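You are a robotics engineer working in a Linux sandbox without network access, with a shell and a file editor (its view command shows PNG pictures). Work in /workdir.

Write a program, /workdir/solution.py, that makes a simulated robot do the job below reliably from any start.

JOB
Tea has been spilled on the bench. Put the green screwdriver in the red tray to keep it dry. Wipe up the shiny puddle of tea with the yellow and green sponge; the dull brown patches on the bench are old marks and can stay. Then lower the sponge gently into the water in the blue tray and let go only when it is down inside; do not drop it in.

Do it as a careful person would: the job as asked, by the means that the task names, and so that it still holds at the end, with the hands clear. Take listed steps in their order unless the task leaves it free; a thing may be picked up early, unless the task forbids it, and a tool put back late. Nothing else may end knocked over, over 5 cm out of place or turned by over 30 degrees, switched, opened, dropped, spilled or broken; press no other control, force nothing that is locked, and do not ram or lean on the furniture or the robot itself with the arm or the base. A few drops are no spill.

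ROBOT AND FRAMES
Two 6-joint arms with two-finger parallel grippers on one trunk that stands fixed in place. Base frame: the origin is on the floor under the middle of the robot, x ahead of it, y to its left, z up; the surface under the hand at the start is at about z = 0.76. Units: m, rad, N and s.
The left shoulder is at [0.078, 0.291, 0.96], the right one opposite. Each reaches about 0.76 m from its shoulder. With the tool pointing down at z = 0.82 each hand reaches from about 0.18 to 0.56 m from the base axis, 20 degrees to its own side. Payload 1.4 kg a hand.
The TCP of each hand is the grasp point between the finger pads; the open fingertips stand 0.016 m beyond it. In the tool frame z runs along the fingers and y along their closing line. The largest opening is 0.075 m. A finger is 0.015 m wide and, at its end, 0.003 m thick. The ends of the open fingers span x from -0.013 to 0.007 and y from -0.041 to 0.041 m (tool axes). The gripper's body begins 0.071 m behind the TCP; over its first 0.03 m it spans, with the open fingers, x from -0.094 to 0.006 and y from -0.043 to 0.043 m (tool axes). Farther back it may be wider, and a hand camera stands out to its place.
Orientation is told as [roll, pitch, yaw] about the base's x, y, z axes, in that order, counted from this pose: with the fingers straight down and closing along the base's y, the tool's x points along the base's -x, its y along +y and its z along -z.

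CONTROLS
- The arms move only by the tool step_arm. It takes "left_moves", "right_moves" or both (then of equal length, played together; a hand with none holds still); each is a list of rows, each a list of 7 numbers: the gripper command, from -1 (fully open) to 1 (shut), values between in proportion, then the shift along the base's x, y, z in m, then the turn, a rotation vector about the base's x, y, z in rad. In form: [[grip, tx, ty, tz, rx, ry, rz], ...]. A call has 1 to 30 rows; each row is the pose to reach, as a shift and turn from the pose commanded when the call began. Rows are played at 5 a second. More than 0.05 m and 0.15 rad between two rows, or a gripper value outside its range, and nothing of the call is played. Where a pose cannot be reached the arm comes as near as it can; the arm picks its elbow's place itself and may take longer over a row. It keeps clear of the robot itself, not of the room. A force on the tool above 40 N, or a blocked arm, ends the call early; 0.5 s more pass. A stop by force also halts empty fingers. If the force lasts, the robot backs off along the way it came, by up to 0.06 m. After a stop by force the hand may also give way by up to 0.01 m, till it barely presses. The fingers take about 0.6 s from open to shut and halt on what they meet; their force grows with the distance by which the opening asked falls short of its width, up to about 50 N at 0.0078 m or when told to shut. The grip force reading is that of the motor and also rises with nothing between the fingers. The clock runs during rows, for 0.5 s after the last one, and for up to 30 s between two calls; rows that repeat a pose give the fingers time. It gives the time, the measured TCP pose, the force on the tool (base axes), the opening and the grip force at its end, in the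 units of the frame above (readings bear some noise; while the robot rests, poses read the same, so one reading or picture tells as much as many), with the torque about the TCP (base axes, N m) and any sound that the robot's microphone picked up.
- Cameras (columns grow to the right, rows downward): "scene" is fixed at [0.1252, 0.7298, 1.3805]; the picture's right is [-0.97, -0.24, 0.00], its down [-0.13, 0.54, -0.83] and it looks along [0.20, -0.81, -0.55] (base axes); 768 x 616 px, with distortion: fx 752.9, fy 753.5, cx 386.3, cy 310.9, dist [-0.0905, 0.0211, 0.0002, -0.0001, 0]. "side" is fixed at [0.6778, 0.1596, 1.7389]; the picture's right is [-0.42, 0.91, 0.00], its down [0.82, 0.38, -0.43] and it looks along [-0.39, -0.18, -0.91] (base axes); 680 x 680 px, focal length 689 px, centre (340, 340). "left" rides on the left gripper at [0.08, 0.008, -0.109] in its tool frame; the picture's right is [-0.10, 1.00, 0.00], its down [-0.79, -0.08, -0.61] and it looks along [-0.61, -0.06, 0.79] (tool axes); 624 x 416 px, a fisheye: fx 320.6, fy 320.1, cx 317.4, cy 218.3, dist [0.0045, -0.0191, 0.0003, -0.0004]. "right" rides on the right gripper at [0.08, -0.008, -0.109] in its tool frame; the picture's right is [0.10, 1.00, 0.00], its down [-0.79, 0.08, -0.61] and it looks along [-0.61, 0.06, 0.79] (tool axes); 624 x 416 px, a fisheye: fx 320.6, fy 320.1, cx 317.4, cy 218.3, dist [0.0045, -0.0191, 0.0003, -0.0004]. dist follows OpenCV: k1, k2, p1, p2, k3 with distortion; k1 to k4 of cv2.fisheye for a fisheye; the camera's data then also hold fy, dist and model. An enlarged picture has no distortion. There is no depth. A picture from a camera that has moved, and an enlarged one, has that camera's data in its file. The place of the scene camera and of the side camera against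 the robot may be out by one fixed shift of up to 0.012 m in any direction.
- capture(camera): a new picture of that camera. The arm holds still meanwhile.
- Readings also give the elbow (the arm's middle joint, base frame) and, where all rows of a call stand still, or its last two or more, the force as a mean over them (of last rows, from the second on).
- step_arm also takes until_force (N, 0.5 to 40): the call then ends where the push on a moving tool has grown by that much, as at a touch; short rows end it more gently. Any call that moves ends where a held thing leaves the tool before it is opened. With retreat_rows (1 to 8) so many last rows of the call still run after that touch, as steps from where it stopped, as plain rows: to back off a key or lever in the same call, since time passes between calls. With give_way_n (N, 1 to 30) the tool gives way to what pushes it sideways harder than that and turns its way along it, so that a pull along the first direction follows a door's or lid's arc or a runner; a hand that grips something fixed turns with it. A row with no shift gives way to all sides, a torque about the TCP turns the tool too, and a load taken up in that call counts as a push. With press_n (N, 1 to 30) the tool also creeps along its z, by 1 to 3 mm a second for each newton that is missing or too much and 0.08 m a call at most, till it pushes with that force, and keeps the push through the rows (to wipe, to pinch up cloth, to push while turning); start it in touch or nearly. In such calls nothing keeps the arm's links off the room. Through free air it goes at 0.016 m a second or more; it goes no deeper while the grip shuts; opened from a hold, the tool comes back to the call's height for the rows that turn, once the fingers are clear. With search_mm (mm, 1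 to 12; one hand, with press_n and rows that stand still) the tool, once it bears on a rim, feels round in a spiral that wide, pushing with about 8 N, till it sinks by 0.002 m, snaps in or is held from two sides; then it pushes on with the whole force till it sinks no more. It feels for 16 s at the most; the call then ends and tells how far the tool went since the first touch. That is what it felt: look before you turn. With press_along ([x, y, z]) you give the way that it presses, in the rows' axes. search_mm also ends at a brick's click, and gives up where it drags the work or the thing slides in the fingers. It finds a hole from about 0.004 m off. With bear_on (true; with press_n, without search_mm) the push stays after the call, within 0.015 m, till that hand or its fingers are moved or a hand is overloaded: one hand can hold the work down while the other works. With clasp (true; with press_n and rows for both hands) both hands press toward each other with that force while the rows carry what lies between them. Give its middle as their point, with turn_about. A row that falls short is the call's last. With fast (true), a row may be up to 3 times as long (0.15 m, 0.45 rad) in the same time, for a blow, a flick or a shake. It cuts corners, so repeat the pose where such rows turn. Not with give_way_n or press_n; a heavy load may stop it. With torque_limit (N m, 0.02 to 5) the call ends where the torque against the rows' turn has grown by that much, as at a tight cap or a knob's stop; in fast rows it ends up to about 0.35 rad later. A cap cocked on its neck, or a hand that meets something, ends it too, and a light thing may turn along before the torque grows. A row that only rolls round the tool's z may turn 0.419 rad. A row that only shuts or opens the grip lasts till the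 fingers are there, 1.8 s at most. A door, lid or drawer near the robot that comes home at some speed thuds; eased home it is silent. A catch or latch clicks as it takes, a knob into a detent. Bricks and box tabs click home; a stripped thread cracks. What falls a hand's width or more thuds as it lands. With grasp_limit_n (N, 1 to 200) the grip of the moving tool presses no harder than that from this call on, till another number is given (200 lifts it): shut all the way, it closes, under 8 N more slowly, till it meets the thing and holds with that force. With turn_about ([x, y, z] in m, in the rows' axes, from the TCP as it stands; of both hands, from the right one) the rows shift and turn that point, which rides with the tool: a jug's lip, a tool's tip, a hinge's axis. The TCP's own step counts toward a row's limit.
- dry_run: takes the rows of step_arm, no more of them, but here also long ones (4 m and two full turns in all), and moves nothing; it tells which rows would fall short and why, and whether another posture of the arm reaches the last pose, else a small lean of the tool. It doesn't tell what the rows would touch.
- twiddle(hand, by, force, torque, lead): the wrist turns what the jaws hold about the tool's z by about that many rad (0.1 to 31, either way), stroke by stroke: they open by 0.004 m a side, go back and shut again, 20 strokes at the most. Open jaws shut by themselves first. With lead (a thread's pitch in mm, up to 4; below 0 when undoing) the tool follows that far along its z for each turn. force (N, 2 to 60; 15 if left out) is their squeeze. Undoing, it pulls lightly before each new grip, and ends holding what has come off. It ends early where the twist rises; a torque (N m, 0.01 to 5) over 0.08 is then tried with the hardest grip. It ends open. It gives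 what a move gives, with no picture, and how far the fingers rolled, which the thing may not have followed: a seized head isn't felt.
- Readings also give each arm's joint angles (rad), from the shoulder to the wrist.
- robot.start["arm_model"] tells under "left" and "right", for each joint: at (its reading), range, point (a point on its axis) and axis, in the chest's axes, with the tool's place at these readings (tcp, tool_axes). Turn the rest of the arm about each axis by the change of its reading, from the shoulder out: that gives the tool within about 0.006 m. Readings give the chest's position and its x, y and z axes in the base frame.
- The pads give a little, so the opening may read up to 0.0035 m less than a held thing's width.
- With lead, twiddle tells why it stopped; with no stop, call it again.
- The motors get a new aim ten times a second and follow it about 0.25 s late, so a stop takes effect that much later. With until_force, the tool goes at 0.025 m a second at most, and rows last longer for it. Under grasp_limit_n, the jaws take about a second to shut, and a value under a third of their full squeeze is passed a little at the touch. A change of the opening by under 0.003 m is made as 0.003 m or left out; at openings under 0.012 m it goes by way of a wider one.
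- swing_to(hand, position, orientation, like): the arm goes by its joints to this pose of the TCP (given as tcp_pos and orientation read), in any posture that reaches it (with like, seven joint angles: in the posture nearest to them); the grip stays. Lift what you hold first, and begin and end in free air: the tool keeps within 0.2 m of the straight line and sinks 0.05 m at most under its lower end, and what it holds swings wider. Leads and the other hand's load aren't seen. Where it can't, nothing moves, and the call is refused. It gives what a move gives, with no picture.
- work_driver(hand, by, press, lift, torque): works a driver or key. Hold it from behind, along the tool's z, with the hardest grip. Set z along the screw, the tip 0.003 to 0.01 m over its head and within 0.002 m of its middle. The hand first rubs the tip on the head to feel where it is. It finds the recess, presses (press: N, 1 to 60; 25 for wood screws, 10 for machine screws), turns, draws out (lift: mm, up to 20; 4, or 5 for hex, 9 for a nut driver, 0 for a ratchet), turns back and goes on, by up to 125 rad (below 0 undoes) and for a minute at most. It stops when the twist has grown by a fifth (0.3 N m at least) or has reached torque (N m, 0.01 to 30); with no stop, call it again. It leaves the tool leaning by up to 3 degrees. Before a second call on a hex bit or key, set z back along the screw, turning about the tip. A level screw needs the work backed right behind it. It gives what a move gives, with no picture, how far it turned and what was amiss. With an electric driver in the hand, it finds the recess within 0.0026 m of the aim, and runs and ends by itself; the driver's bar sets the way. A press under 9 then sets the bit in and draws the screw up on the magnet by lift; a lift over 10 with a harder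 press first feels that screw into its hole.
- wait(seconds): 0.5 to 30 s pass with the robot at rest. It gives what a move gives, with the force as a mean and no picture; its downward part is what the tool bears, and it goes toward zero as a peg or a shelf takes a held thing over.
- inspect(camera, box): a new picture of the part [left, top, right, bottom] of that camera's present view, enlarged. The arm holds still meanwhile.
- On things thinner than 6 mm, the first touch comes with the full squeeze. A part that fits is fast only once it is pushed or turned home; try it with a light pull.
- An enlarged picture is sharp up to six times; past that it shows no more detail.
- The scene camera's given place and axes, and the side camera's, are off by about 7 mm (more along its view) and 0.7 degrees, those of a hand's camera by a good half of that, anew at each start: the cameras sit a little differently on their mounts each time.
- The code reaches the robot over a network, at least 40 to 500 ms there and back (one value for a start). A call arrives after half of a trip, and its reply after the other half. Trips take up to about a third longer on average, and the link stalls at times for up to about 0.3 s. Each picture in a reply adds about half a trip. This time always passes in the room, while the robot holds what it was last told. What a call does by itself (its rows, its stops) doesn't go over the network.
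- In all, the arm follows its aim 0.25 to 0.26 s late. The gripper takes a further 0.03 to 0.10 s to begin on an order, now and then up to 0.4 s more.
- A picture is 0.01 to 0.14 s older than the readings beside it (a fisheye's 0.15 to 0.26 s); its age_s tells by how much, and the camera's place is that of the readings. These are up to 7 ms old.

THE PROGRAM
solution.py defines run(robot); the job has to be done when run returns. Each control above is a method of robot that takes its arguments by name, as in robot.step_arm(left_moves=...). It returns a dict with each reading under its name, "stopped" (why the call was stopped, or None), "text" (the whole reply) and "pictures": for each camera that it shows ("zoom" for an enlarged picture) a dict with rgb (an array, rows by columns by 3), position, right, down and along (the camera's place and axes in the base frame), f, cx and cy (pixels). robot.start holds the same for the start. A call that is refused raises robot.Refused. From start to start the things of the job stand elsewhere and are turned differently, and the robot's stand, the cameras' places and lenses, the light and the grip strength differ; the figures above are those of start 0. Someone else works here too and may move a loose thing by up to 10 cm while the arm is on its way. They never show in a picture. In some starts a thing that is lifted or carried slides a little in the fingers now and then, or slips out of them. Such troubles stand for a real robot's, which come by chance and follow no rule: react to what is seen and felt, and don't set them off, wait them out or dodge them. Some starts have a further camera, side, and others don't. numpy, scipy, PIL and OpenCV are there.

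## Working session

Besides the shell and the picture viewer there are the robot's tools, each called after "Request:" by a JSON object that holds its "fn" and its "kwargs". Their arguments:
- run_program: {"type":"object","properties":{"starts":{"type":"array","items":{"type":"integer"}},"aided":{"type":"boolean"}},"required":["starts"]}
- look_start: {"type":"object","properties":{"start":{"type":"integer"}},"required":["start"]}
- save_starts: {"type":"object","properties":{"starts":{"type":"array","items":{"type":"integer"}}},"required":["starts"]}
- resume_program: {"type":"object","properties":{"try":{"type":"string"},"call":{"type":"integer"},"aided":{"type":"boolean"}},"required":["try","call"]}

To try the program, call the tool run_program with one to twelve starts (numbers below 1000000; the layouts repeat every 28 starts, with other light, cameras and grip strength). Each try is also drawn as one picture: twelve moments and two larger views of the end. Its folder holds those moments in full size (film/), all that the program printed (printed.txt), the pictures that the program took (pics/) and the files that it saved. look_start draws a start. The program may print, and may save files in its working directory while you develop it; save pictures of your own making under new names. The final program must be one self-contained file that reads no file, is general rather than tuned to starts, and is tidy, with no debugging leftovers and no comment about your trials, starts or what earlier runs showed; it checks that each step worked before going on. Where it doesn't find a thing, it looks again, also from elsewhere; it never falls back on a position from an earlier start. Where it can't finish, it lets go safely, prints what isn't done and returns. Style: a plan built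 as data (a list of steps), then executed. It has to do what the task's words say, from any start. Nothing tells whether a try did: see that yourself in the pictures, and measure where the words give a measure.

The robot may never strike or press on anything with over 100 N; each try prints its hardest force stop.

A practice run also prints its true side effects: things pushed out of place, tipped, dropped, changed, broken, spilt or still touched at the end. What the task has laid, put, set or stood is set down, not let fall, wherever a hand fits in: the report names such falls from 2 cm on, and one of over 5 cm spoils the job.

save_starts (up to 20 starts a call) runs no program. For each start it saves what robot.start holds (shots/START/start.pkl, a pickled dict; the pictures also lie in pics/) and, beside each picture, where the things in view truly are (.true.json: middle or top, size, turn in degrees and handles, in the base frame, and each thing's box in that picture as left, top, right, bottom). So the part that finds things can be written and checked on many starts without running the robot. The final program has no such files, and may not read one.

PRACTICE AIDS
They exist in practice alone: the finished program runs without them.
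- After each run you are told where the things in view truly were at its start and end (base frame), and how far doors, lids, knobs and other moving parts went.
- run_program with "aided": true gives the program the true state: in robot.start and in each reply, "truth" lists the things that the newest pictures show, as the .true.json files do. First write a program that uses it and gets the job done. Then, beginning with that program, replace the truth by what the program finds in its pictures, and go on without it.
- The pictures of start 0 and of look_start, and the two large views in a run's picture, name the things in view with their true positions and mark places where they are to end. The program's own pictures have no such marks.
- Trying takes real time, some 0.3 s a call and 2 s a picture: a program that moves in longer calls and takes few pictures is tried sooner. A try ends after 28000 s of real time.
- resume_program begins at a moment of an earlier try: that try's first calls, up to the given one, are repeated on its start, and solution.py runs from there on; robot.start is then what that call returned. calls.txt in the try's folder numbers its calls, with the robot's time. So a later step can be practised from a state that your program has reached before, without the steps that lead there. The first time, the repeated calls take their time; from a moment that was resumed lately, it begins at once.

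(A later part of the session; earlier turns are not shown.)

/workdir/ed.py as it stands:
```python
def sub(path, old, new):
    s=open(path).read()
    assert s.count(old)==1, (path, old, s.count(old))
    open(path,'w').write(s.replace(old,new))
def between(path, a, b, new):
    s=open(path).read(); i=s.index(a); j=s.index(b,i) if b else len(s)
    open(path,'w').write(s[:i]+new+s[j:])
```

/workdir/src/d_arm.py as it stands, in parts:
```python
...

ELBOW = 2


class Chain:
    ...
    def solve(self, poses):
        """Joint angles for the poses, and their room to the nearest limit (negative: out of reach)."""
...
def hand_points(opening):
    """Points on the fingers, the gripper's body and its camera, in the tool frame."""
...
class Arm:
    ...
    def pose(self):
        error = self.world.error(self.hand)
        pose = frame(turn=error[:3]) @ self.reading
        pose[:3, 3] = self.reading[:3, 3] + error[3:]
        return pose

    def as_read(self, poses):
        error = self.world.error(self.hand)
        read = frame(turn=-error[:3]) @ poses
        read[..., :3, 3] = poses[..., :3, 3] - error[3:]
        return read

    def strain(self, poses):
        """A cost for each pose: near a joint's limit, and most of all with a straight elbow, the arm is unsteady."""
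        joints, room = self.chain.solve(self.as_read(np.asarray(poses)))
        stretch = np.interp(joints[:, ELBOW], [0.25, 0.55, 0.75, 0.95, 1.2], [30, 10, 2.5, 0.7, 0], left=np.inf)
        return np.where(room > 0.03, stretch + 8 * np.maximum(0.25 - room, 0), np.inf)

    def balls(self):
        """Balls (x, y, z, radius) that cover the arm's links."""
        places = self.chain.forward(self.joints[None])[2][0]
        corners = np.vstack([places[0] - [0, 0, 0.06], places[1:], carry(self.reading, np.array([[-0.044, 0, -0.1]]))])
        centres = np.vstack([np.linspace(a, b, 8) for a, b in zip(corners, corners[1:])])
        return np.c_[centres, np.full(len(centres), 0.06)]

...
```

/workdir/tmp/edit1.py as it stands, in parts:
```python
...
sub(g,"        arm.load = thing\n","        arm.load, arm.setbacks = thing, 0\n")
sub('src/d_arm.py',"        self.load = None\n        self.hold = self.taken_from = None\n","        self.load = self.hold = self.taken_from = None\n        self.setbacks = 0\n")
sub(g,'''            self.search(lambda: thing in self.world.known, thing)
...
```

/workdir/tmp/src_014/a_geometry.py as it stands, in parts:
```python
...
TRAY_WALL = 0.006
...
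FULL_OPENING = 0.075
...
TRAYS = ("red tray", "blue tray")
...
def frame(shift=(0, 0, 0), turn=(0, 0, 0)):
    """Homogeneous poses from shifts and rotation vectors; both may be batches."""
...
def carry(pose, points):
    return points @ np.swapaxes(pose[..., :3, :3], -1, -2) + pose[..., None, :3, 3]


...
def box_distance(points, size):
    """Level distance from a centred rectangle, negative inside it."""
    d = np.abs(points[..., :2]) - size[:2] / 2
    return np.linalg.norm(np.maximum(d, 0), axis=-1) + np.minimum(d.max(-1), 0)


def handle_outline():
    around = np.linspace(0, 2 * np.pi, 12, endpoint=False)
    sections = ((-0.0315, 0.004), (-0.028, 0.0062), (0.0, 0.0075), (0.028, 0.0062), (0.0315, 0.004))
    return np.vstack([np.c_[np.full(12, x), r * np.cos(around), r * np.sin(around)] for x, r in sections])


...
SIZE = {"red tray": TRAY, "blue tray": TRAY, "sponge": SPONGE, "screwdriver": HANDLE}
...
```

```bash
cd /workdir && cat src/e_plan.py src/f_tea.py
```

```text
# ------------------------------------------------------------------ choosing poses

BEAM = (frame((0.03, 0, 0.80)), np.array([0.25, 0.90, 0.10]))
CLUTTER_HEIGHT = 0.02
CARRY_GAP = 0.085
HOVER_GAP = 0.05
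WIPE_MARGIN = 0.020
CLUTTER_MARGIN = 0.035
TIP_GAP = {"screwdriver": 0.0, "sponge": 0.011}
OPENINGS = {"screwdriver": (0.036, 0.027), "sponge": (FULL_OPENING,)}
LEANS = {"screwdriver": (0, 18, 32, 42), "sponge": (0, 12, 22, 30, 36)}
ROLLS = {"screwdriver": (0, -12, 12), "sponge": (0,)}
RELEASE_OPENING = {"screwdriver": 0.030, "sponge": FULL_OPENING}
BODY = {
    "screwdriver": np.vstack([rounded_rectangle(HANDLE, 0.004, -0.008)[::3],
                              [(x, 0, -0.002) for x in HANDLE[0] / 2 + np.array([0.5, 1]) * SHAFT]]),
    "sponge": np.vstack([rounded_rectangle(SPONGE, 0.008, -0.016)[::2],
                         [(0, y, -0.016) for y in (-SPONGE[1] / 2, SPONGE[1] / 2)]]),
}


def clearance(world, points, ignore=()):
    """Least distance of each set of points from the trays' walls, the loose things and the robot's beam."""
    solids = [(*BEAM, False)] + [(world.pose(t), SIZE[t], t in TRAYS) for t in world.known if t not in ignore]
    least = np.full(points.shape[:-2], 1.0)
    for pose, size, hollow in solids:
        local = carry(np.linalg.inv(pose), points)
        level = box_distance(local, size)
        if hollow:
            level = np.maximum(level, -level - TRAY_WALL)
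        above = local[..., 2] - size[2] / 2
        least = np.minimum(least, np.hypot(np.maximum(level, 0), np.maximum(above, 0)).min(-1))
    return least


def hand_clearance(world, tools, opening, thing):
    """As clearance, for the hand; all but the fingers must also pass over the bench's clutter."""
    local = hand_points(opening)
    points = carry(tools, local)
    over_clutter = points[..., local[:, 2] < -0.06, 2].min(-1) - BENCH - CLUTTER_HEIGHT
    return np.minimum(clearance(world, points, [thing]), over_clutter)


def widest_opening(world, tool, thing, openings):
    """The first of the openings with which the fingers keep well clear of their surroundings, or else the last."""
    return next((w for w in openings if hand_clearance(world, tool[None], w, thing)[0] > 0.008), openings[-1])


def grasp_of(thing, flip, lean, roll):
    """The tool's pose in the thing's frame, with the fingers closing across its width.

    The more the hand leans, the more it keeps to the thing's near end.
    """
    height = TIP_GAP[thing] - SIZE[thing][2] / 2 + FINGER_REACH * np.cos(lean) + 0.007 * np.sin(lean)
    along, back = (0.003, 0.012) if thing == "screwdriver" else (0.0, 0.03)
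    upright = frame(turn=(roll, 0, 0)) @ frame((along, 0, height + 0.016 * abs(roll)), (0, 0, flip))
    return upright @ frame((-back * np.sin(lean), 0, 0), (0, -lean, 0)) @ DOWN


def within_reach(arm, tools):
    """A quick first test: whether the wrist would be near enough to the shoulder."""
    wrists = carry(tools, np.array([[-0.044, 0.0, -0.2]]))[:, 0]
    return np.linalg.norm(wrists - arm.chain.points[1], axis=1) < 0.53


def best_reachable(arm, tools, costs):
    """Index and cost of the cheapest pose that the arm reaches, there and at carrying height."""
    order = [i for i in np.argsort(costs) if np.isfinite(costs[i])]
    best = (None, np.inf)
    for first in range(0, min(len(order), 2500), 250):
        batch = np.array(order[first:first + 250])
        if costs[batch[0]] > best[1]:
            break
        total = costs[batch] + np.maximum(arm.strain(tools[batch]), arm.strain(raised(tools[batch], CARRY_GAP)))
        if total.min() < best[1]:
            best = (batch[total.argmin()], total.min())
    return best


def choose_laying(world, arm, thing, tray, grasp):
    """The tool's pose for laying the thing well inside the tray, and how awkward it is."""
    places = grid_of(np.arange(-0.06, 0.061, 0.01), np.arange(-0.045, 0.046, 0.015), np.arange(24) * np.pi / 12)
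    flat = frame(places * [1, 1, 0] + [0, 0, TRAY_FLOOR - TRAY[2] / 2], places * [0, 0, 1])
    inside = -box_distance(carry(flat, BODY[thing]), TRAY).max(-1) - TRAY_WALL
    flat, inside = world.pose(tray) @ flat[inside > 0.010], inside[inside > 0.010]
    rolls = np.arange(-48, 49, 12) if thing == "screwdriver" else [0]
    tools, costs = [], []
    for roll, pitch in np.radians(grid_of(rolls, [0, 6, 12])):
        nod = frame(turn=(0, -np.sign(grasp[1, 1]) * pitch, 0))
        tilt = frame(turn=(roll, 0, 0)) @ nod
        poses = flat @ raised(tilt, -carry(tilt, BODY[thing])[:, 2].min()) @ grasp
        keep = within_reach(arm, poses)
        free = np.minimum(inside[keep], hand_clearance(world, poses[keep], RELEASE_OPENING[thing], thing))
        settling = -carry(nod, BODY[thing])[:, 2].min() - SIZE[thing][2] / 2
        cost = 1.5 * abs(roll) + 2 * roll ** 2 + 4 * pitch + 120 * settling
        tools.append(poses[keep])
        costs.append(np.where(free > 0.008, cost + 120 * np.maximum(0.028 - free, 0) - 5 * inside[keep], np.inf))
    tools, costs = np.concatenate(tools), np.concatenate(costs)
    index, cost = best_reachable(arm, tools, costs)
    return (None if index is None else tools[index]), cost


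def choose_grasp(world, arms, thing, tray, extra_cost=lambda arm, grasp: 0.0):
    """The hand and the grasp with which the thing can best be both taken and laid in its tray."""
    options = []
    for arm in arms:
        for flip, lean, roll in np.radians(grid_of([0, 180], LEANS[thing], ROLLS[thing])):
            grasp = grasp_of(thing, flip, lean, roll)
            tool = world.pose(thing) @ grasp
            ways = np.array([backed(tool, by) for by in (0, 0.04, 0.09)])
            free = hand_clearance(world, ways, OPENINGS[thing][-1], thing).min()
            if free > 0.004:
                span = np.linalg.norm(tool[:2, 3] - arm.chain.points[0, :2])
                tilt = 2 * lean + 45 * max(lean - 0.63, 0) + 25 * abs(roll)
                cost = arm.strain(ways).max() + 100 * max(0.02 - free, 0) + tilt + 4 * span
                options.append((cost, arm, grasp, ways))
    best = (np.inf, None, None)
    for cost, arm, grasp, ways in sorted(options, key=lambda option: option[0]):
        if cost < best[0]:
            cost += choose_laying(world, arm, thing, tray, grasp)[1]
        if cost < best[0]:
            cost += extra_cost(arm, grasp)
        if cost < best[0] and arm.can_follow([raised(ways[2], 0.03), *ways[::-1]]):
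            best = (cost, arm, grasp)
    return best[1:]


# ------------------------------------------------------------------ the tea

class Surface:
    """What pictures show of the bench top, as weighted votes for each cell."""

    GRID = Grid((0.12, -0.45), (0.80, 0.45), 0.002)

    def __init__(self):
        self.tinted, self.glossy, self.white, self.seen = np.zeros((4, *self.GRID.shape))

    def add(self, views):
        points = self.GRID.at(BENCH)
        for view in views:
            uv = view.pixels(points)
            hue, sat = sample(view.hue, uv), sample(view.sat, uv)
            exposed = np.clip((0.97 - view.burnt) / 0.3, 0.02, 1)
            weight = view.trust(points) * ~grown(sample(~view.hidden, uv) < 0.99, 3) * exposed
            amber = (hue > 30) & (hue < 58) & (sat > 0.12) & (sat < 0.48)
            rough = cv2.medianBlur(np.abs(sat - cv2.blur(sat, (5, 5))), 5) / np.maximum(sat, 0.01)
            self.tinted += weight * filled(amber)
            self.glossy += weight * (amber & (sat > 0.24) & (rough < 0.022))
            self.white += weight * ((sat < 0.12) & (sample(view.val, uv) > 0.5))
            self.seen += weight

    def puddle(self):
        """The cells of a smooth, amber patch amid white bench, or None.  Old marks are mottled and greyer."""
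        count, labels = cv2.connectedComponents(opened(self.tinted > 0.4 * self.seen, 2).astype(np.uint8))
        best, most = None, 0.0004
        for patch in (labels == i for i in range(1, count)):
            around = grown(patch, 6) & ~patch
            gloss = self.glossy[patch].sum() / self.seen[patch].sum()
            area = gloss * patch.sum() * self.GRID.step ** 2
            in_full_view = (self.seen[around] > 0.2).mean() > 0.9
            if gloss > 0.2 and area > most and in_full_view and self.white[around].sum() > 0.6 * self.seen[around].sum():
                best, most = filled(patch), area
        return best

    def clean(self):
        return self.white > 0.7 * self.seen

    def bare(self):
        return self.white + self.tinted > 0.3 * self.seen

    def amber(self):
        return opened(self.tinted > 0.3 * self.seen, 1)


def choose_strokes(world, arm, grasp, tea, clutter):
    """The tool's poses at the start and end of two strokes, side by side, that sweep the tea; and their cost.

    The sponge is to overlap the tea on all sides, start beside it, and keep away from everything else.
    """
    points = Surface.GRID.xy[tea]
    middle = (points.min(0) + points.max(0)) / 2
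    points = points[::len(points) // 200 + 1] - middle
    spacing = cv2.distanceTransform((~clutter).astype(np.uint8), cv2.DIST_L2, 5) * Surface.GRID.step
    crowding = 2 * np.maximum(1 - spacing / CLUTTER_MARGIN, 0) ** 2
    lanes, stations = np.linspace(-0.04, 0.04, 17), np.linspace(-0.09, 0.09, 25)
    first, second = np.nonzero(np.triu(np.tril(np.ones((17, 17)), 8), 2))
    near, far = np.nonzero(np.triu(np.ones((25, 25)), 8))
    plans = []
    for yaw in np.arange(24) * np.pi / 12:
        base = frame((*middle, BENCH + SPONGE[2] / 2), (0, 0, yaw))
        if np.isinf(arm.strain([base @ grasp])[0]):
            continue
        sponges = base @ frame(grid_of(lanes, stations, [0]))
        rims = carry(sponges, BODY["sponge"])
        free = np.minimum(clearance(world, rims, ["sponge"]), hand_clearance(world, sponges @ grasp, SPONGE[1], "sponge"))
        harm = 1e3 * ((free < 0.008) | ~within_reach(arm, sponges @ grasp)) + 10 * np.maximum(0.018 - free, 0)
        harm += crowding[Surface.GRID.cell(rims)].max(1)
        sums = np.pad(harm.reshape(17, 25).cumsum(0).cumsum(1), ((1, 0), (1, 0)))
        sums = sums[second + 1] - sums[first]
        u, v = (points @ base[:2, :2]).T
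        off_lane = np.minimum(np.abs(u - lanes[first, None]), np.abs(u - lanes[second, None]))
        off_ends = np.maximum(stations[near, None] - v, v - stations[far, None])
        across, along = (np.clip((size / 2 - off) / WIPE_MARGIN, 0, 1) for size, off in zip(SPONGE, (off_lane, off_ends)))
        covered = (np.abs(v - stations[:, None]) < SPONGE[1] / 2).mean(1)
        costs = 100 * (1 - across @ along.T / len(points)) + sums[:, far + 1] - sums[:, near]
        costs += 12 * np.minimum(covered[near], covered[far]) + 0.02 * ((second - first)[:, None] + far - near)
        i, j = np.unravel_index(costs.argmin(), costs.shape)
        start, end = sorted((near[j], far[j]), key=covered.__getitem__)
        tools = base @ frame(grid_of(lanes[[first[i], second[i]]], stations[[start, end]], [0])) @ grasp
        cost = costs[i, j] + arm.strain(tools).max()
        if cost < 90:
            plans.append((tools.reshape(2, 2, 4, 4), cost))
    return min(plans, key=lambda plan: plan[1], default=(None, np.inf))
```

```bash
cd /workdir && cat src/g_job.py; cat build.sh
```

```text
# ------------------------------------------------------------------ the job

PARKED = {"left": frame((0.29, 0.35, 0.97), (0, 0, -0.5)) @ DOWN,
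          "right": frame((0.29, -0.33, 0.97), (0, 0, 0.6)) @ DOWN}
LOOKOUTS = [(hand, frame((x, side * y, 0.98), (0, 0, side * yaw)) @ DOWN)
            for x, y, yaw in ((0.36, 0.08, -0.3), (0.50, 0.20, 0.0), (0.30, 0.22, 0.0), (0.42, 0.42, 0.3))
            for hand, side in (("left", 1), ("right", -1))]
GRIP_FORCE = {"screwdriver": 35, "sponge": 7}
HELD_WIDTH = {"screwdriver": (0.009, 0.024), "sponge": (0.015, 0.07)}
TRAVEL_HEIGHT = BENCH + 0.11
LIGHT_TOUCH = {"press_n": 2, "press_along": [0, 0, -1]}


def apart(pose, other, shift, turn):
    """Whether two poses differ by more than this shift or this turn."""
    return (np.linalg.norm(pose[:3, 3] - other[:3, 3]) > shift
            or np.linalg.norm(turn_of(pose @ np.linalg.inv(other))) > turn)


class Job:
    """The robot's skills.  Each checks its own outcome and raises Setback if that is not as meant."""

    def __init__(self, robot):
        self.robot = robot
        self.world = World()
        self.arms = {hand: Arm(robot, hand, self.world) for hand in HANDS}
        self.fixed = [name for name in ("scene", "side") if name in robot.start["pictures"]]
        self.puddle = self.tea = self.watched = None
        self.clutter = np.ones(Surface.GRID.shape, bool)
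        self.views = {}
        self.take_in(robot.start["pictures"])

    # -- looking

    def take_in(self, pictures):
        self.views = {name: View(name, picture) for name, picture in pictures.items() if name in self.world.slot}
        for name, view in self.views.items():
            arm = self.arms.get(name)
            if arm:
                if arm.grip == -1 and arm.width > FULL_OPENING - 0.001:
                    arm.mount.learn(view, arm.reading)
                view.given[:3, 3] += arm.reading[:3, :3] @ arm.mount.shift
                view.pivot = arm.reading[:3, 3]
                self.world.hand_moved(name, np.linalg.norm(arm.joints - arm.joints_at_look))
                arm.joints_at_look = arm.joints
            else:
                view.hide(np.vstack([arm.balls() for arm in self.arms.values()]))
            view.pose = view.corrected(self.world.error(name))
            for holder in self.arms.values():
                if holder.load:
                    view.blank(carry(holder.pose @ holder.hold, grid_of(*np.outer(SIZE[holder.load], [-0.5, 0.5]))))
        held = [arm.load for arm in self.arms.values()]
        self.world.update(list(self.views.values()), [thing for thing in SIZE if thing not in held])

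    def look(self, *hands):
        """New pictures from the fixed cameras and from these hands."""
        self.take_in({name: self.robot.capture(camera=name)["pictures"][name] for name in [*self.fixed, *hands]})

    def search(self, found, what):
        """Looks from one place after another, with the free hands, until found() is true."""
        if found():
            return
        self.look(*HANDS)
        for hand, lookout in LOOKOUTS:
            if found():
                return
            arm = self.arms[hand]
            self.park(self.other(arm))
            if arm.load is None and arm.can_follow([lookout]):
                self.travel(arm, lookout)
                self.look(hand)
        if not found():
            raise Setback("cannot see the " + what)

    def find(self, *things):
        for thing in things:
            self.search(lambda: thing in self.world.known, thing)

    def lies_home(self, thing):
        return thing in self.world.known and self.world.tray_at(self.world.pose(thing)[:2, 3]) == HOME[thing]

    # -- moving

    def other(self, arm):
        return self.arms[HANDS[1 - HANDS.index(arm.hand)]]

    def check(self, arm, stop=None):
        """Raises if the hand has lost its load or its move was stopped."""
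        if arm.load and not (HELD_WIDTH[arm.load][0] < arm.width < HELD_WIDTH[arm.load][1] and arm.squeeze > 1):
            thing, arm.load = arm.load, None
            raise Setback("the %s is not in the fingers" % thing)
        if stop:
            raise Setback("the %s hand was stopped (%s)" % (arm.hand, stop))

    def move(self, arm, *goals, **options):
        self.check(arm, arm.move(*goals, **options))

    def travel(self, arm, goal):
        """Takes an empty hand to the goal, over everything on the bench."""
        def lifted(pose):
            return raised(pose, max(TRAVEL_HEIGHT - pose[2, 3], 0))
        self.move(arm, lifted(arm.pose), lifted(goal), goal)

    def park(self, arm):
        if arm.load is None and arm.miss(PARKED[arm.hand]) > 0.03:
            arm.open_to(FULL_OPENING)
            self.travel(arm, PARKED[arm.hand])

    def height_of_load(self, arm):
        return carry(arm.pose @ arm.hold, BODY[arm.load])[:, 2].min() - BENCH

    def lift(self, arm):
        """Raises the load until it clears the trays' rims."""
        for _ in range(2):
            missing = CARRY_GAP - self.height_of_load(arm)
            if missing > 0.015:
                self.move(arm, raised(arm.pose, missing), pace=0.015)

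    def bring_over(self, arm, goal):
        """Takes the load to just over the goal, or higher after a long way, on which the arm sags unseen."""
        far = np.linalg.norm(arm.pose[:2, 3] - goal[:2, 3]) > 0.03
        if far:
            self.lift(arm)
        self.move(arm, raised(goal, CARRY_GAP if far else HOVER_GAP), pace=0.025 if far else 0.012)

    def touch_down(self, arm, goal, tolerance=0.02):
        """Lets the hand creep down until it bears on something, which must be at the goal's height."""
        for _ in range(3):
            before = arm.pose[2, 3]
            rows = int(np.clip((before - goal[2, 3]) / 0.003 + 5, 5, 22))
            self.check(arm, arm.play([arm.pose] * rows, **LIGHT_TOUCH))
            if arm.pose[2, 3] < goal[2, 3] - 0.004 or arm.pose[2, 3] > before - 0.002:
                break
        print("touch", ((arm.pose - goal)[:3, 3] * 1000).round())
        if arm.pose[2, 3] > goal[2, 3] + tolerance:
            raise Setback("the %s hand met something on the way down" % arm.hand)

    def stroke(self, arm, start, end):
        """Drags the load over the bench with a light touch.  The soft arm lags: that is made up, then eased off."""
        def drag(*shifts):
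            self.move(arm, *[frame((*shift, 0)) @ arm.pose for shift in shifts], pace=0.009, **LIGHT_TOUCH)

        self.touch_down(arm, start)
        drag(end[:2, 3] - arm.pose[:2, 3])
        lag = end[:2, 3] - arm.pose[:2, 3]
        print("lag", (lag * 1000).round())
        drag(lag, lag, lag, -0.1 * (end - start)[:2, 3])
        self.lift(arm)

    def let_go(self, arm, opening):
        """Opens the fingers, takes the weight off them and draws them back."""
        arm.open_to(opening)
        arm.load = None
        arm.work_fingers(4)
        ways = ((0, 0.014), (0.03, 0.025), (0.04, 0.075))
        self.move(arm, *[raised(backed(arm.pose, back), up) for back, up in ways], pace=0.012)

    def set_aside(self, arm):
        """Sets the load down on a free part of the bench, near where it was taken from."""
        thing, shifts = arm.load, grid_of(np.arange(-0.3, 0.31, 0.02), np.arange(-0.3, 0.31, 0.02), [0])
        places = frame(shifts) @ arm.taken_from
        tools, body = places @ np.linalg.inv(arm.hold), carry(places, BODY[thing])
        free = np.minimum(clearance(self.world, body), hand_clearance(self.world, tools, FULL_OPENING, thing)) > 0.01
        free &= within_reach(arm, tools) & ~grown(self.clutter | self.tea, 6)[Surface.GRID.cell(body)].any(1)
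        free &= [self.world.tray_at(place[:2, 3]) is None for place in places]
        index, _ = best_reachable(arm, tools, np.where(free, 20 * np.linalg.norm(shifts, axis=1), np.inf))
        goal = arm.taken_from @ np.linalg.inv(arm.hold) if index is None else tools[index]
        self.bring_over(arm, goal)
        self.set_down(arm)

    def set_down(self, arm):
        """Lowers the load, where it is, until it rests on something, and lets go."""
        self.touch_down(arm, raised(arm.pose, -self.height_of_load(arm)), np.inf)
        self.let_go(arm, RELEASE_OPENING[arm.load])

    def recover(self):
        """After a setback: lifts the hands clear and takes a fresh look.

        A load that has met with two setbacks may have slid in the fingers; it is set aside, to be taken anew.
        """
        for arm in self.arms.values():
            if arm.load:
                arm.setbacks += 1
                self.lift(arm)
                if arm.setbacks > 1:
                    self.set_aside(arm)
            elif arm.pose[2, 3] < TRAVEL_HEIGHT - 0.03:
                self.let_go(arm, arm.width + 0.012)
            self.park(arm)
        self.look(*HANDS)

    # -- taking things

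    def take(self, thing):
        """The arm that holds the thing, which is picked up first if need be."""
        for arm in self.arms.values():
            if arm.load == thing:
                return arm
        arm, grasp = self.approach(thing)
        self.straddle(arm, thing, grasp)
        arm.taken_from = self.world.pose(thing)
        arm.hold = np.linalg.inv(grasp)
        arm.hold[[0, 2], 3] = (np.linalg.inv(arm.pose) @ arm.taken_from)[[0, 2], 3]
        arm.open_to(0)
        arm.work_fingers(8, grasp_limit_n=GRIP_FORCE[thing])
        arm.load, arm.setbacks = thing, 0
        self.world.forget(thing)
        self.check(arm)
        self.lift(arm)
        self.look(arm.hand)
        return arm

    def approach(self, thing):
        """Brings the best suited hand over the thing, until a look from there confirms the choice."""
        def wiping(arm, grasp):
            wet = thing == "sponge" and self.tea.any()
            return choose_strokes(self.world, arm, grasp, self.tea, self.clutter)[1] / 4 if wet else 0.0

        arm = grasp = None
        for _ in range(5):
            self.find(thing, HOME[thing])
            if arm and not apart(arm.pose, backed(self.world.pose(thing) @ grasp, 0.09), 0.025, 0.25):
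                return arm, grasp
            arm, grasp = choose_grasp(self.world, self.arms.values(), thing, HOME[thing], wiping)
            if arm is None:
                raise Setback("neither hand can take the %s to the %s" % (thing, HOME[thing]))
            self.park(self.other(arm))
            arm.open_to(FULL_OPENING)
            self.travel(arm, backed(self.world.pose(thing) @ grasp, 0.09))
            self.look(arm.hand)
        raise Setback("the %s does not stay where it is seen" % thing)

    def straddle(self, arm, thing, grasp):
        """Lines the open fingers up just over the thing, then lowers them around it."""
        planned = self.world.pose(thing)

        def offset(standoff):
            self.look(arm.hand)
            if thing not in self.world.known or apart(self.world.pose(thing), planned, 0.025, 0.3):
                raise Setback("the %s has moved" % thing)
            off = np.abs((np.linalg.inv(arm.pose) @ backed(self.world.pose(thing) @ grasp, standoff))[:3, 3])
            print("off", (off * 1000).round(1))
            return off

        standoff = SIZE[thing][2] - TIP_GAP[thing] + 0.014
        arm.open_to(widest_opening(self.world, backed(planned @ grasp, standoff), thing, (FULL_OPENING, *OPENINGS[thing])))
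        for _ in range(4):
            self.move(arm, backed(self.world.pose(thing) @ grasp, standoff), pace=0.02)
            if (offset(standoff) < [0.006, 0.0025, 0.01]).all():
                break
        if thing == "screwdriver":
            arm.open_to(widest_opening(self.world, planned @ grasp, thing, OPENINGS[thing]))
            arm.work_fingers()
            arm.move(backed(self.world.pose(thing) @ grasp, 0.004), pace=0.008, until_force=18)
            self.touch_down(arm, self.world.pose(thing) @ grasp, 0.009)
            return
        for _ in range(3):
            arm.move(self.world.pose(thing) @ grasp, pace=0.008, until_force=18)
            if (offset(0) < [0.008, 0.007, 0.005]).all():
                return
        raise Setback("the fingers do not get around the %s" % thing)

    # -- the steps of the plan

    def survey(self):
        surface = Surface()

        def puddle_found():
            surface.add(self.views.values())
            self.puddle = surface.puddle()
            return self.puddle is not None

        for arm in self.arms.values():
            self.park(arm)
        self.look(*HANDS)
        self.search(puddle_found, "puddle")
        self.tea = self.puddle
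        self.watched = grown(self.puddle, 2) | (grown(self.puddle, 20) & ~grown(~surface.clean() & ~grown(self.puddle, 3), 4))
        self.clutter = opened(~surface.bare(), 1)
        self.find(*SIZE)
        for thing in HOME:
            local = carry(np.linalg.inv(self.world.pose(thing)), Surface.GRID.at(BENCH))
            self.clutter &= box_distance(local, SIZE[thing]) > 0.012

    def put_away(self, thing):
        """Lays the thing in its tray.  One that has slipped in by itself is taken up and laid anew, if a hand fits."""
        tray, world = HOME[thing], self.world
        if self.lies_home(thing) and choose_grasp(world, self.arms.values(), thing, tray)[0] is None:
            print("The %s lies in the %s where no hand fits; it is left there." % (thing, tray))
            return
        arm = self.take(thing)
        goal = self.hover(arm, tray)
        self.touch_down(arm, goal)
        self.look(arm.hand)
        body = carry(np.linalg.inv(world.pose(tray)) @ arm.pose @ arm.hold, BODY[thing])
        if tray not in world.known or box_distance(body, TRAY).max() > 0:
            raise Setback("the %s is not inside the %s" % (thing, tray))
        self.let_go(arm, RELEASE_OPENING[thing])
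        self.look(arm.hand)
        self.park(arm)
        self.look(*HANDS)
        self.find(thing, tray)
        if not self.lies_home(thing):
            raise Setback("the %s does not lie in the %s" % (thing, tray))

    def hover(self, arm, tray):
        """Brings the load just over its place in the tray, looking as it goes; gives the tool's pose for that place."""
        thing, world = arm.load, self.world
        planned = goal = cost = None
        for _ in range(6):
            self.find(tray)
            if planned is None or apart(world.pose(tray), planned, 0.012, 0.1) or arm.strain([goal])[0] > cost + 1:
                planned = world.pose(tray)
                tool, cost = choose_laying(world, arm, thing, tray, np.linalg.inv(arm.hold))
                if tool is None:
                    self.set_aside(arm)
                    raise Setback("the %s is out of reach with this grasp" % tray)
                in_tray = np.linalg.inv(planned) @ tool
            goal = world.pose(tray) @ in_tray
            gap = np.clip(arm.pose[2, 3] - goal[2, 3], HOVER_GAP - 0.01, HOVER_GAP + 0.01)
            if not apart(arm.pose, raised(goal, gap), 0.008, 0.08):
                break
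            self.bring_over(arm, goal)
            self.look(arm.hand)
        return goal

    def wipe_up(self, thing):
        arm = self.take(thing)
        for _ in range(4):
            strokes = self.plan_strokes(arm)
            for start, end in strokes:
                self.bring_over(arm, start)
                self.stroke(arm, start, end)
            left = self.tea_left(arm, frame((end - start)[:3, 3] / 2) @ start)
            print("tea left cm2", left.sum() * 0.04)
            self.tea = grown(left, 4)
            if not left.any():
                return
        raise Setback("some tea stays on the bench")

    def plan_strokes(self, arm):
        """Plans the strokes and brings the sponge over their start; plans anew if a tray has moved meanwhile."""
        for _ in range(3):
            trays = [self.world.pose(tray) for tray in TRAYS]
            strokes, _ = choose_strokes(self.world, arm, np.linalg.inv(arm.hold), self.tea, self.clutter)
            if strokes is None:
                self.set_aside(arm)
                raise Setback("the tea is out of reach with this grasp")
            print("strokes", (strokes @ arm.hold)[..., :2, 3].round(3).tolist(), np.degrees(heading(strokes[0, 0] @ arm.hold)).round(), _)
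            self.bring_over(arm, strokes[0, 0])
            self.look(arm.hand)
            if not any(apart(self.world.pose(tray), before, 0.008, 0.1) for tray, before in zip(TRAYS, trays)):
                return strokes
        raise Setback("the trays do not stay where they are seen")

    def tea_left(self, arm, tool):
        """Holds the sponge to one side of the wiped place, then to another, until all of it has been seen."""
        angles = np.arange(12) * np.pi / 6
        shifts = 0.14 * np.c_[np.cos(angles), np.sin(angles), np.zeros(12)]
        asides = frame(shifts) @ tool
        over_red = box_distance(carry(np.linalg.inv(self.world.pose("red tray")) @ asides @ arm.hold, BODY["sponge"]), TRAY)
        costs = (over_red.min(1) < 0) - np.abs(shifts @ tool[:3, 1]) / 0.14 - 0.1 * np.sign(shifts[:, 1] * PARKED[arm.hand][1, 3])
        held_up = raised(asides, CARRY_GAP)
        usable = (arm.strain(held_up) < 2.5) & (hand_clearance(self.world, held_up, SPONGE[1], "sponge") > 0.02)
        surface = Surface()
        for index in [i for i in np.argsort(costs) if usable[i]][:5]:
            if arm.can_follow([held_up[index]]):
                self.bring_over(arm, asides[index])
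                self.look(*HANDS)
                surface.add(self.views.values())
                print("seen", (surface.seen[grown(self.puddle, 2)] > 0.3).mean())
                if (surface.seen[grown(self.puddle, 2)] > 0.3).mean() > 0.99:
                    return surface.amber() & self.watched
        raise Setback("cannot see the wiped place")

    def withdraw(self):
        for arm in self.arms.values():
            self.park(arm)
        for thing in HOME:
            if not self.lies_home(thing):
                self.put_away(thing)

    def give_up(self):
        """Sets down whatever is still held, in its tray if it can, and draws the hands clear."""
        for arm in self.arms.values():
            for action, argument in ((self.put_away, arm.load), (self.set_aside, arm), (self.set_down, arm)):
                if arm.load:
                    attempt(self, action, [argument], 1)
        attempt(self, self.recover, [], 2)


# ------------------------------------------------------------------ the plan

PLAN = [
    ("find the things and the puddle", Job.survey, []),
    ("put the screwdriver in the red tray", Job.put_away, ["screwdriver"]),
    ("look the bench over again", Job.survey, []),
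    ("wipe up the tea with the sponge", Job.wipe_up, ["sponge"]),
    ("lower the sponge into the water in the blue tray", Job.put_away, ["sponge"]),
    ("draw the hands clear and check the trays", Job.withdraw, []),
]


def attempt(job, action, arguments, tries):
    """Whether the action worked, in so many tries."""
    for number in range(tries):
        try:
            if number:
                job.recover()
            action(*arguments)
            return True
        except (Setback, job.robot.Refused) as setback:
            print("Setback:", setback)
    return False


def run(robot):
    job = Job(robot)
    for number, (words, action, arguments) in enumerate(PLAN):
        if not attempt(job, action, [job, *arguments], 6):
            job.give_up()
            for words, action, arguments in PLAN[number:]:
                if not (action is Job.put_away and job.lies_home(*arguments)):
                    print("Not done:", words)
            return
        print("Done:", words)
#!/bin/bash
cd /workdir
cat src/[a-y]_*.py > core.py
if [ "$1" = final ]; then cp core.py solution.py; else cat core.py src/z_faults.txt src/z_dev.py > solution.py; fi
python3 -m py_compile solution.py && wc -l solution.py
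```

```bash
cd /workdir && cp -r src tmp/src_017 && cat ed.py && cat tmp/t_plan3.py && cat src/z_dev.py
```

```text
def sub(path, old, new):
    s=open(path).read()
    assert s.count(old)==1, (path, old, s.count(old))
    open(path,'w').write(s.replace(old,new))
def between(path, a, b, new):
    s=open(path).read(); i=s.index(a); j=s.index(b,i) if b else len(s)
    open(path,'w').write(s[:i]+new+s[j:])
import sys,time; sys.path.insert(0,'/workdir')
import lib
from core import *
class R:
    Refused=KeyError
    def dry_run(s,**k): return {}
from multiprocessing import Pool
def one(i):
    s=lib.load(i); r=R(); r.start=s
    w=World(); arms=[Arm(r,h,w) for h in HANDS]; T=lib.tposes(lib.truth(i)); d=T['driver']
    P={'red tray':T['red'],'blue tray':T['blue'],'sponge':T['sponge'],'screwdriver':np.array([d[0]-.0315*np.cos(d[2]),d[1]-.0315*np.sin(d[2]),d[2]])}
    for t in P: w.x[w.slot[t]]=P[t]; w.known.add(t)
    out=f'{i:2d}'
    for t in HOME:
        t0=time.time(); arm,g=choose_grasp(w,arms,t,HOME[t],lambda a,g:0); t0=time.time()-t0
        if arm is None: out+=' NONE'; continue
        eg=arm.chain.solve((w.pose(t)@g)[None])[0][0,2]
        w.known.discard(t); tool,c=choose_laying(w,arm,t,HOME[t],g); m=tool@np.linalg.inv(g)
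        e=arm.chain.solve(np.array([tool,raised(tool,CARRY_GAP)]))[0][:,2]
        ins=-box_distance(carry(np.linalg.inv(w.pose(HOME[t]))@m,BODY[t]),TRAY).max()-TRAY_WALL
        out+=f" | {arm.hand[0]} lean {np.degrees(np.arccos(-g[2,2])):2.0f} eg {eg:.2f} tilt {np.degrees(np.arcsin(m[2,0])):3.0f},{np.degrees(np.arcsin(m[2,1])):3.0f} e {e[0]:.2f} {e[1]:.2f} in {ins*1000:2.0f} free {hand_clearance(w,tool[None],RELEASE_OPENING[t],t)[0]*1000:2.0f} c {c:4.1f} {t0:2.0f}s"
    return out
if __name__=='__main__':
    cv2.setNumThreads(0)
    print('\n'.join(Pool(2).map(one,range(28))))


# ---- development wrapper (not part of the final program)
import pickle as _pk, traceback as _tb
_run = run
_OUT = []
_print = print
def print(*a): _OUT.append(' '.join(str(x) for x in a))
_LOG = []
def _truth(reply):
    o = {}
    for t in reply.get('truth') or []:
        n = t['name']
        if n == 'terminal screwdriver':
            y = np.radians(t['yaw']); o['screwdriver'] = np.array([t['centre'][0]-0.0315*np.cos(y), t['centre'][1]-0.0315*np.sin(y), y])
        if n == 'tray reject': o['red tray'] = np.array([*t['top'][:2], np.radians(t['yaw'])])
        if n == 'TO TEST tray': o['blue tray'] = np.array([*t['centre'][:2], np.radians(t['yaw'])])
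        if n == 'sponge':
            c = np.array(t['corners'])[:, :2]; a, b = c[1]-c[0], c[2]-c[1]; d = a if a@a > b@b else b
            o['sponge'] = np.array([*t['centre'][:2], np.arctan2(d[1], d[0])])
    return o
class _Spy:
    def __init__(s, robot): s.r = robot; s.start = robot.start; s.Refused = robot.Refused; s.n = 0; s.truth = _truth(robot.start); s.raw = {}
    def setup(s):
        key = np.array(list(s.start['left_tcp_pos'][:2]) + list(s.start['right_tcp_pos'][:2])); s.job = None; s.count = {}
        s.fault = dict(next((f for k, f in _FAULTS.items() if np.abs(key - k).max() < 0.0006), {}))
        if s.fault: print('FAULT', s.fault)
        if s.fault.get('noside'): s.start = dict(s.start, pictures={c: p for c, p in s.start['pictures'].items() if c != 'side'})
    def inject(s, k):
        h = 'left' if 'left_moves' in k else 'right'; arm = s.job.arms[h]; rows = k[h + '_moves']
        if not arm.load: return None
        f = s.fault.get(arm.load); n = s.count[arm.load] = s.count.get(arm.load, 0) + 1
        if not f or n != f[1]: return None
        if f[0] == 'slide':
            arm.hold = frame(f[2], (0, f[3], 0)) @ arm.hold; print('INJECT slide'); return None
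        s.r.step_arm(**{**k, h + '_moves': rows[:max(1, int(len(rows) * f[2]))]})
        s.r.step_arm(**{h + '_moves': [[-1, 0, 0, 0, 0, 0, 0]] * 4})
        r = dict(s.r.step_arm(**{h + '_moves': [[rows[0][0], 0, 0, 0, 0, 0, 0]] * 8})); s.n += 2
        print('INJECT drop', r[h + '_tcp_pos']); r['stopped'] = 'the held thing left the tool'; return r
    def __getattr__(s, name):
        def call(**k):
            r = (name == 'step_arm' and s.inject(k)) or getattr(s.r, name)(**k); s.n += 1
            _LOG.append((name, k, {a: b for a, b in r.items() if a != 'pictures'}, {c: ({a: b for a, b in p.items() if a != 'rgb'}, cv2.imencode('.png', np.asarray(p['rgb']))[1]) for c, p in (r.get('pictures') or {}).items()}))
            s.truth.update(_truth(r)); s.raw.update({t['name']: t for t in r.get('truth') or []})
            extra = {a: b for a, b in r.items() if a not in s.start and 'joints allow' not in a and 'mean force' not in a and a not in ('taken', 'pictures')}
            if name == 'step_arm':
                h = 'left' if 'left_moves' in k else 'right'
                print(f"   #{s.n} t{r['t']} {h[0]} x{len(k[h+'_moves'])} {({a: b for a, b in k.items() if 'moves' not in a}) or ''} p{r[h+'_tcp_pos']} F{r[h+'_contact_force']} w{r[h+'_width']} g{r[h+'_grasp_force']}", ('STOP ' + r['stopped'][:110]) if r['stopped'] else '', {a: str(b)[:160] for a, b in extra.items() if a != 'stopped'} or '')
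            elif name == 'dry_run' and any('short' in a for a in r): print('   dry', r['text'][:200])
            return r
        return call
def run(robot):
    spy = _Spy(robot); spy.setup(); take = Job.take_in
    def take_in(self, pictures):
        spy.job = self; take(self, pictures); views = self.views; w = self.world; out = []
        for t in SIZE:
            if t in w.known:
                x = w.x[w.slot[t]]; sb = ''.join(c[0].upper() if c == 'side' else c[0] for c in w.seen_by[t])
                if t in spy.truth: d = x - spy.truth[t]; out.append(f"{t[:3]}:{sb} e{d[0]*1000:.0f},{d[1]*1000:.0f},{np.degrees(wrap(d[2], np.pi)):.0f}")
                else: out.append(f"{t[:3]}:{sb} {x[0]*1000:.0f},{x[1]*1000:.0f},{np.degrees(wrap(x[2])):.0f}")
        for h in HANDS:
            if h in views: e = w.error(h); out.append(f"{h[0]}E {np.degrees(e[:3]).round(1)} {(e[3:]*1000).round(0)}")
        for a in self.arms.values():
            t = spy.raw.get({'screwdriver': 'terminal screwdriver'}.get(a.load, a.load))
            if t: m = (a.pose @ a.hold @ frame((0.0315 * (a.load == 'screwdriver'), 0, 0))); out.append(f"held est {m[:3, 3].round(3)} tilt {np.degrees(np.arcsin(m[2, :2])).round(0)} true {t['centre']} {t.get('foot_top_z', t.get('top_z'))} {t.get('tilt', '')}")
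        print(f"  look #{spy.n}", ' | '.join(out)); _LOG.append(('look', {c: v.pose for c, v in views.items()}, {a.hand: (a.pose, None if a.hold is None else a.hold.copy(), a.load) for a in self.arms.values()}, w.x.copy()))
    Job.take_in = take_in
    try: _run(spy)
    finally:
        Job.take_in = take
        _pk.dump(({a: b for a, b in robot.start.items()}, _LOG), open('log.pkl', 'wb'))
        open('dev.txt', 'w').write('\n'.join(_OUT) + '\n')
        _print(' / '.join(l[:90] for l in _OUT if l.startswith(('Setback', 'Not done', 'tea left', 'INJECT', 'The '))), 't', [e[2]['t'] for e in _LOG if e[0] == 'step_arm'][-1:])
```

```bash
cd /workdir && cat > tmp/ed_018.py <<'EOF'
from ed import *
# beam as part of the geometry; strain keeps the hand away from it as the robot reads its pose
sub('src/a_geometry.py', '''def handle_outline():''', '''def solid_distance(points, pose, size, hollow=False):
    """Distance from an upright box or, if it is hollow, from its walls."""
    local = carry(np.linalg.inv(pose), points)
    level = box_distance(local, size)
    if hollow:
        level = np.maximum(level, -level - TRAY_WALL)
    return np.hypot(np.maximum(level, 0), np.maximum(local[..., 2] - size[2] / 2, 0))


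def handle_outline():''')
sub('src/e_plan.py', '''BEAM = (frame((0.03, 0, 0.80)), np.array([0.25, 0.90, 0.10]))
''', '')
sub('src/d_arm.py', '''ELBOW = 2
''', '''ELBOW = 2
BEAM = (frame((0.03, 0, 0.80)), np.array([0.25, 0.90, 0.10]))
''')
between('src/e_plan.py', '''    solids = [(*BEAM, False)]''', '''

def hand_clearance''', '''    solids = [BEAM] + [(world.pose(t), SIZE[t], t in TRAYS) for t in world.known if t not in ignore]
    return np.min([solid_distance(points, *solid).min(-1) for solid in solids], axis=0)
''')
between('src/d_arm.py', '''    def strain(self, poses):''', '''    def balls(self):''', '''    def strain(self, poses):
        """A cost for each pose.  The arm is unsteady with a straight elbow, and halts at its limits and its beam."""
        poses = self.as_read(np.asarray(poses))
        joints, room = self.chain.solve(poses)
        stretch = np.interp(joints[:, ELBOW], [0.25, 0.55, 0.75, 0.95, 1.2], [30, 10, 2.5, 0.7, 0], left=np.inf)
        gap = solid_distance(carry(poses, hand_points(FULL_OPENING)), *BEAM).min(-1)
        cost = stretch + 8 * np.maximum(0.25 - room, 0) + 300 * np.maximum(0.022 - gap, 0)
        return np.where(room > 0.03, cost, np.inf)

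''')
EOF
python3 tmp/t_plan3.py > tmp/plan_before.txt; PYTHONPATH=. python3 tmp/ed_018.py && ./build.sh && python3 tmp/t_plan3.py > tmp/plan_after.txt; cat tmp/plan_after.txt; diff <(sed 's/ *[0-9]*s//g' tmp/plan_before.txt) <(sed 's/ *[0-9]*s//g' tmp/plan_after.txt)
```

```text
1430 solution.py
 0 | r lean 32 eg 2.73 tilt   6, 12 e 1.07 0.92 in 30 free 24 c  2.5  1s | l lean  0 eg 2.22 tilt   0,  0 e 1.60 1.45 in 21 free 29 c  0.7  0s
 1 | r lean 32 eg 2.53 tilt  -0,  0 e 1.11 0.95 in 33 free 27 c  0.7  1s | l lean 30 eg 1.68 tilt   0,  0 e 1.37 1.21 in 27 free 23 c  0.5  1s
 2 | r lean 18 eg 2.09 tilt   0,-24 e 1.03 0.86 in 33 free 28 c  2.3  1s | l lean 36 eg 1.87 tilt -12, -0 e 1.12 1.00 in 21 free 19 c  3.8  0s
 3 | r lean 32 eg 2.53 tilt  -0,-24 e 1.19 1.07 in 21 free 27 c  2.0  1s | l lean 36 eg 2.45 tilt   0, -0 e 1.27 1.11 in 26 free 22 c  0.9  0s
 4 | r lean 18 eg 2.33 tilt   5, 36 e 1.06 0.96 in 25 free 18 c  4.4  1s | l lean 36 eg 1.70 tilt   0, -0 e 1.35 1.21 in 26 free 22 c  0.6  0s
 5 | l lean 18 eg 1.67 tilt  -0,-12 e 1.32 1.16 in 33 free 31 c  0.3  1s | l lean  0 eg 2.09 tilt   0,  0 e 1.13 0.93 in 26 free 24 c  1.4  1s
 6 | r lean 32 eg 2.38 tilt  -0,-24 e 1.19 1.07 in 21 free 27 c  2.0  1s | l lean 30 eg 2.39 tilt  -0,  0 e 1.36 1.20 in 36 free 23 c  0.5  0s
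 7 | l lean 32 eg 2.01 tilt   0,  0 e 1.47 1.34 in 30 free 33 c -0.1  1s | l lean 12 eg 2.60 tilt  -0,  0 e 1.27 1.08 in 27 free 24 c  0.7  0s
 8 | r lean  0 eg 2.46 tilt   0,-24 e 1.32 1.20 in 17 free 17 c  2.3  1s | l lean  0 eg 2.52 tilt   0,  0 e 1.43 1.27 in 36 free 24 c  0.3  0s
 9 | r lean 32 eg 2.40 tilt   6, 12 e 1.10 0.96 in 23 free 20 c  2.8  1s | l lean 36 eg 2.37 tilt  -6, -0 e 1.07 0.92 in 28 free 22 c  2.6  0s
10 | r lean 18 eg 2.53 tilt   0, 24 e 1.07 0.90 in 33 free 28 c  2.0  1s | l lean 36 eg 2.45 tilt   0, -0 e 1.30 1.15 in 22 free 27 c  0.8  0s
11 | r lean  0 eg 2.40 tilt  -0, 24 e 1.32 1.19 in 18 free 16 c  2.3  1s | l lean 30 eg 2.45 tilt  -0,  0 e 1.37 1.22 in 21 free 27 c  0.7  1s
12 | r lean  0 eg 2.59 tilt   0,-24 e 1.32 1.20 in 17 free 17 c  2.3  2s | l lean 12 eg 2.23 tilt  -0,  0 e 1.40 1.22 in 26 free 24 c  0.4  1s
13 | r lean 32 eg 2.35 tilt   6, 12 e 1.10 0.96 in 23 free 20 c  2.8  1s | l lean 30 eg 2.48 tilt  -0,  0 e 1.29 1.12 in 26 free 23 c  0.7  0s
14 | r lean  0 eg 2.34 tilt   0,-24 e 1.08 0.93 in 17 free 15 c  3.4  1s | l lean 22 eg 2.19 tilt   0, -0 e 1.43 1.27 in 36 free 24 c  0.3  1s
15 | r lean  0 eg 2.29 tilt  -0, 24 e 1.17 1.03 in 18 free 16 c  2.7  1s | l lean 22 eg 2.23 tilt   0, -0 e 1.51 1.36 in 22 free 43 c  0.7  1s
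16 | r lean  0 eg 2.08 tilt  -0, 24 e 1.20 1.07 in 22 free 12 c  3.3  1s | l lean  0 eg 2.39 tilt   0,  0 e 1.60 1.45 in 36 free 24 c  0.3  0s
17 | l lean 32 eg 1.59 tilt   0,  0 e 1.33 1.20 in 33 free 27 c -0.0  1s | l lean  0 eg 2.21 tilt   0,  0 e 1.39 1.23 in 36 free 24 c  0.3  0s
18 | r lean  0 eg 2.34 tilt   0,-24 e 1.11 0.96 in 17 free 15 c  3.1  0s | l lean 36 eg 2.32 tilt   0, -0 e 1.16 0.99 in 21 free 27 c  1.3  0s
19 | r lean  0 eg 2.47 tilt   0, 12 e 1.16 0.99 in 25 free 23 c  1.5  1s | l lean  0 eg 2.46 tilt   0,  0 e 1.47 1.31 in 36 free 24 c  0.3  0s
20 | r lean 32 eg 2.57 tilt   0,  0 e 1.11 0.95 in 33 free 27 c  0.7  1s | l lean 36 eg 2.56 tilt   0, -0 e 1.25 1.10 in 21 free 27 c  1.0  0s
21 | r lean  0 eg 2.58 tilt   0,-24 e 1.23 1.10 in 17 free 15 c  2.7  0s | l lean 12 eg 2.39 tilt  -6,  0 e 1.19 0.98 in 20 free 29 c  2.3  0s
22 | r lean 18 eg 2.43 tilt   0,-24 e 1.18 1.03 in 17 free 12 c  3.3  1s | l lean 30 eg 2.33 tilt  -0,  0 e 1.43 1.28 in 36 free 23 c  0.5  1s
23 | l lean 32 eg 1.35 tilt  -0, 36 e 1.05 0.95 in 16 free  8 c  4.7  1s | l lean 36 eg 2.45 tilt   0, -0 e 1.29 1.14 in 27 free 22 c  0.8  0s
24 | r lean 18 eg 2.51 tilt   0, 24 e 1.26 1.12 in 33 free 28 c  1.1  1s | l lean 22 eg 2.11 tilt   0, -0 e 1.31 1.14 in 26 free 24 c  0.6  1s
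25 | r lean 18 eg 2.45 tilt  -0,-24 e 1.09 0.93 in 17 free 12 c  3.7  1s | l lean  0 eg 2.06 tilt   0,  0 e 1.41 1.25 in 26 free 24 c  0.6  0s
26 | r lean 18 eg 2.59 tilt   0, 24 e 1.24 1.10 in 33 free 28 c  1.1  1s | l lean 36 eg 2.50 tilt   0, -0 e 1.34 1.20 in 36 free 22 c  0.6  0s
27 | r lean 18 eg 2.31 tilt   0, 24 e 1.07 0.90 in 33 free 28 c  2.0  2s | l lean 12 eg 2.15 tilt  -0,  0 e 1.28 1.10 in 27 free 24 c  0.7  0s
5c5
<  4 | r lean 32 eg 2.45 tilt   6, 12 e 1.10 0.96 in 23 free 20 c  2.8 | l lean 36 eg 1.70 tilt   0, -0 e 1.35 1.21 in 26 free 22 c  0.6
---
>  4 | r lean 18 eg 2.33 tilt   5, 36 e 1.06 0.96 in 25 free 18 c  4.4 | l lean 36 eg 1.70 tilt   0, -0 e 1.35 1.21 in 26 free 22 c  0.6
8,9c8,9
<  7 | l lean 18 eg 1.85 tilt  -0,-12 e 1.32 1.16 in 33 free 31 c  0.3 | l lean 12 eg 2.60 tilt  -0,  0 e 1.27 1.08 in 27 free 24 c  0.7
<  8 | r lean 32 eg 2.83 tilt   0,  0 e 1.34 1.20 in 30 free 33 c -0.1 | l lean  0 eg 2.52 tilt   0,  0 e 1.43 1.27 in 36 free 24 c  0.3
---
>  7 | l lean 32 eg 2.01 tilt   0,  0 e 1.47 1.34 in 30 free 33 c -0.1 | l lean 12 eg 2.60 tilt  -0,  0 e 1.27 1.08 in 27 free 24 c  0.7
>  8 | r lean  0 eg 2.46 tilt   0,-24 e 1.32 1.20 in 17 free 17 c  2.3 | l lean  0 eg 2.52 tilt   0,  0 e 1.43 1.27 in 36 free 24 c  0.3
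15c15
< 14 | r lean 18 eg 2.53 tilt  -0, 24 e 1.04 0.87 in 33 free 28 c  2.3 | l lean 22 eg 2.19 tilt   0, -0 e 1.43 1.27 in 36 free 24 c  0.3
---
> 14 | r lean  0 eg 2.34 tilt   0,-24 e 1.08 0.93 in 17 free 15 c  3.4 | l lean 22 eg 2.19 tilt   0, -0 e 1.43 1.27 in 36 free 24 c  0.3
22,23c22,23
< 21 | r lean  0 eg 2.58 tilt   0,-24 e 1.23 1.10 in 17 free 15 c  2.7 | l lean 22 eg 2.59 tilt   0, -0 e 1.35 1.18 in 22 free 28 c  0.7
< 22 | r lean 32 eg 2.66 tilt  -0,-24 e 1.16 1.03 in 21 free 27 c  2.1 | l lean 30 eg 2.33 tilt  -0,  0 e 1.43 1.28 in 36 free 23 c  0.5
---
> 21 | r lean  0 eg 2.58 tilt   0,-24 e 1.23 1.10 in 17 free 15 c  2.7 | l lean 12 eg 2.39 tilt  -6,  0 e 1.19 0.98 in 20 free 29 c  2.3
> 22 | r lean 18 eg 2.43 tilt   0,-24 e 1.18 1.03 in 17 free 12 c  3.3 | l lean 30 eg 2.33 tilt  -0,  0 e 1.43 1.28 in 36 free 23 c  0.5
```

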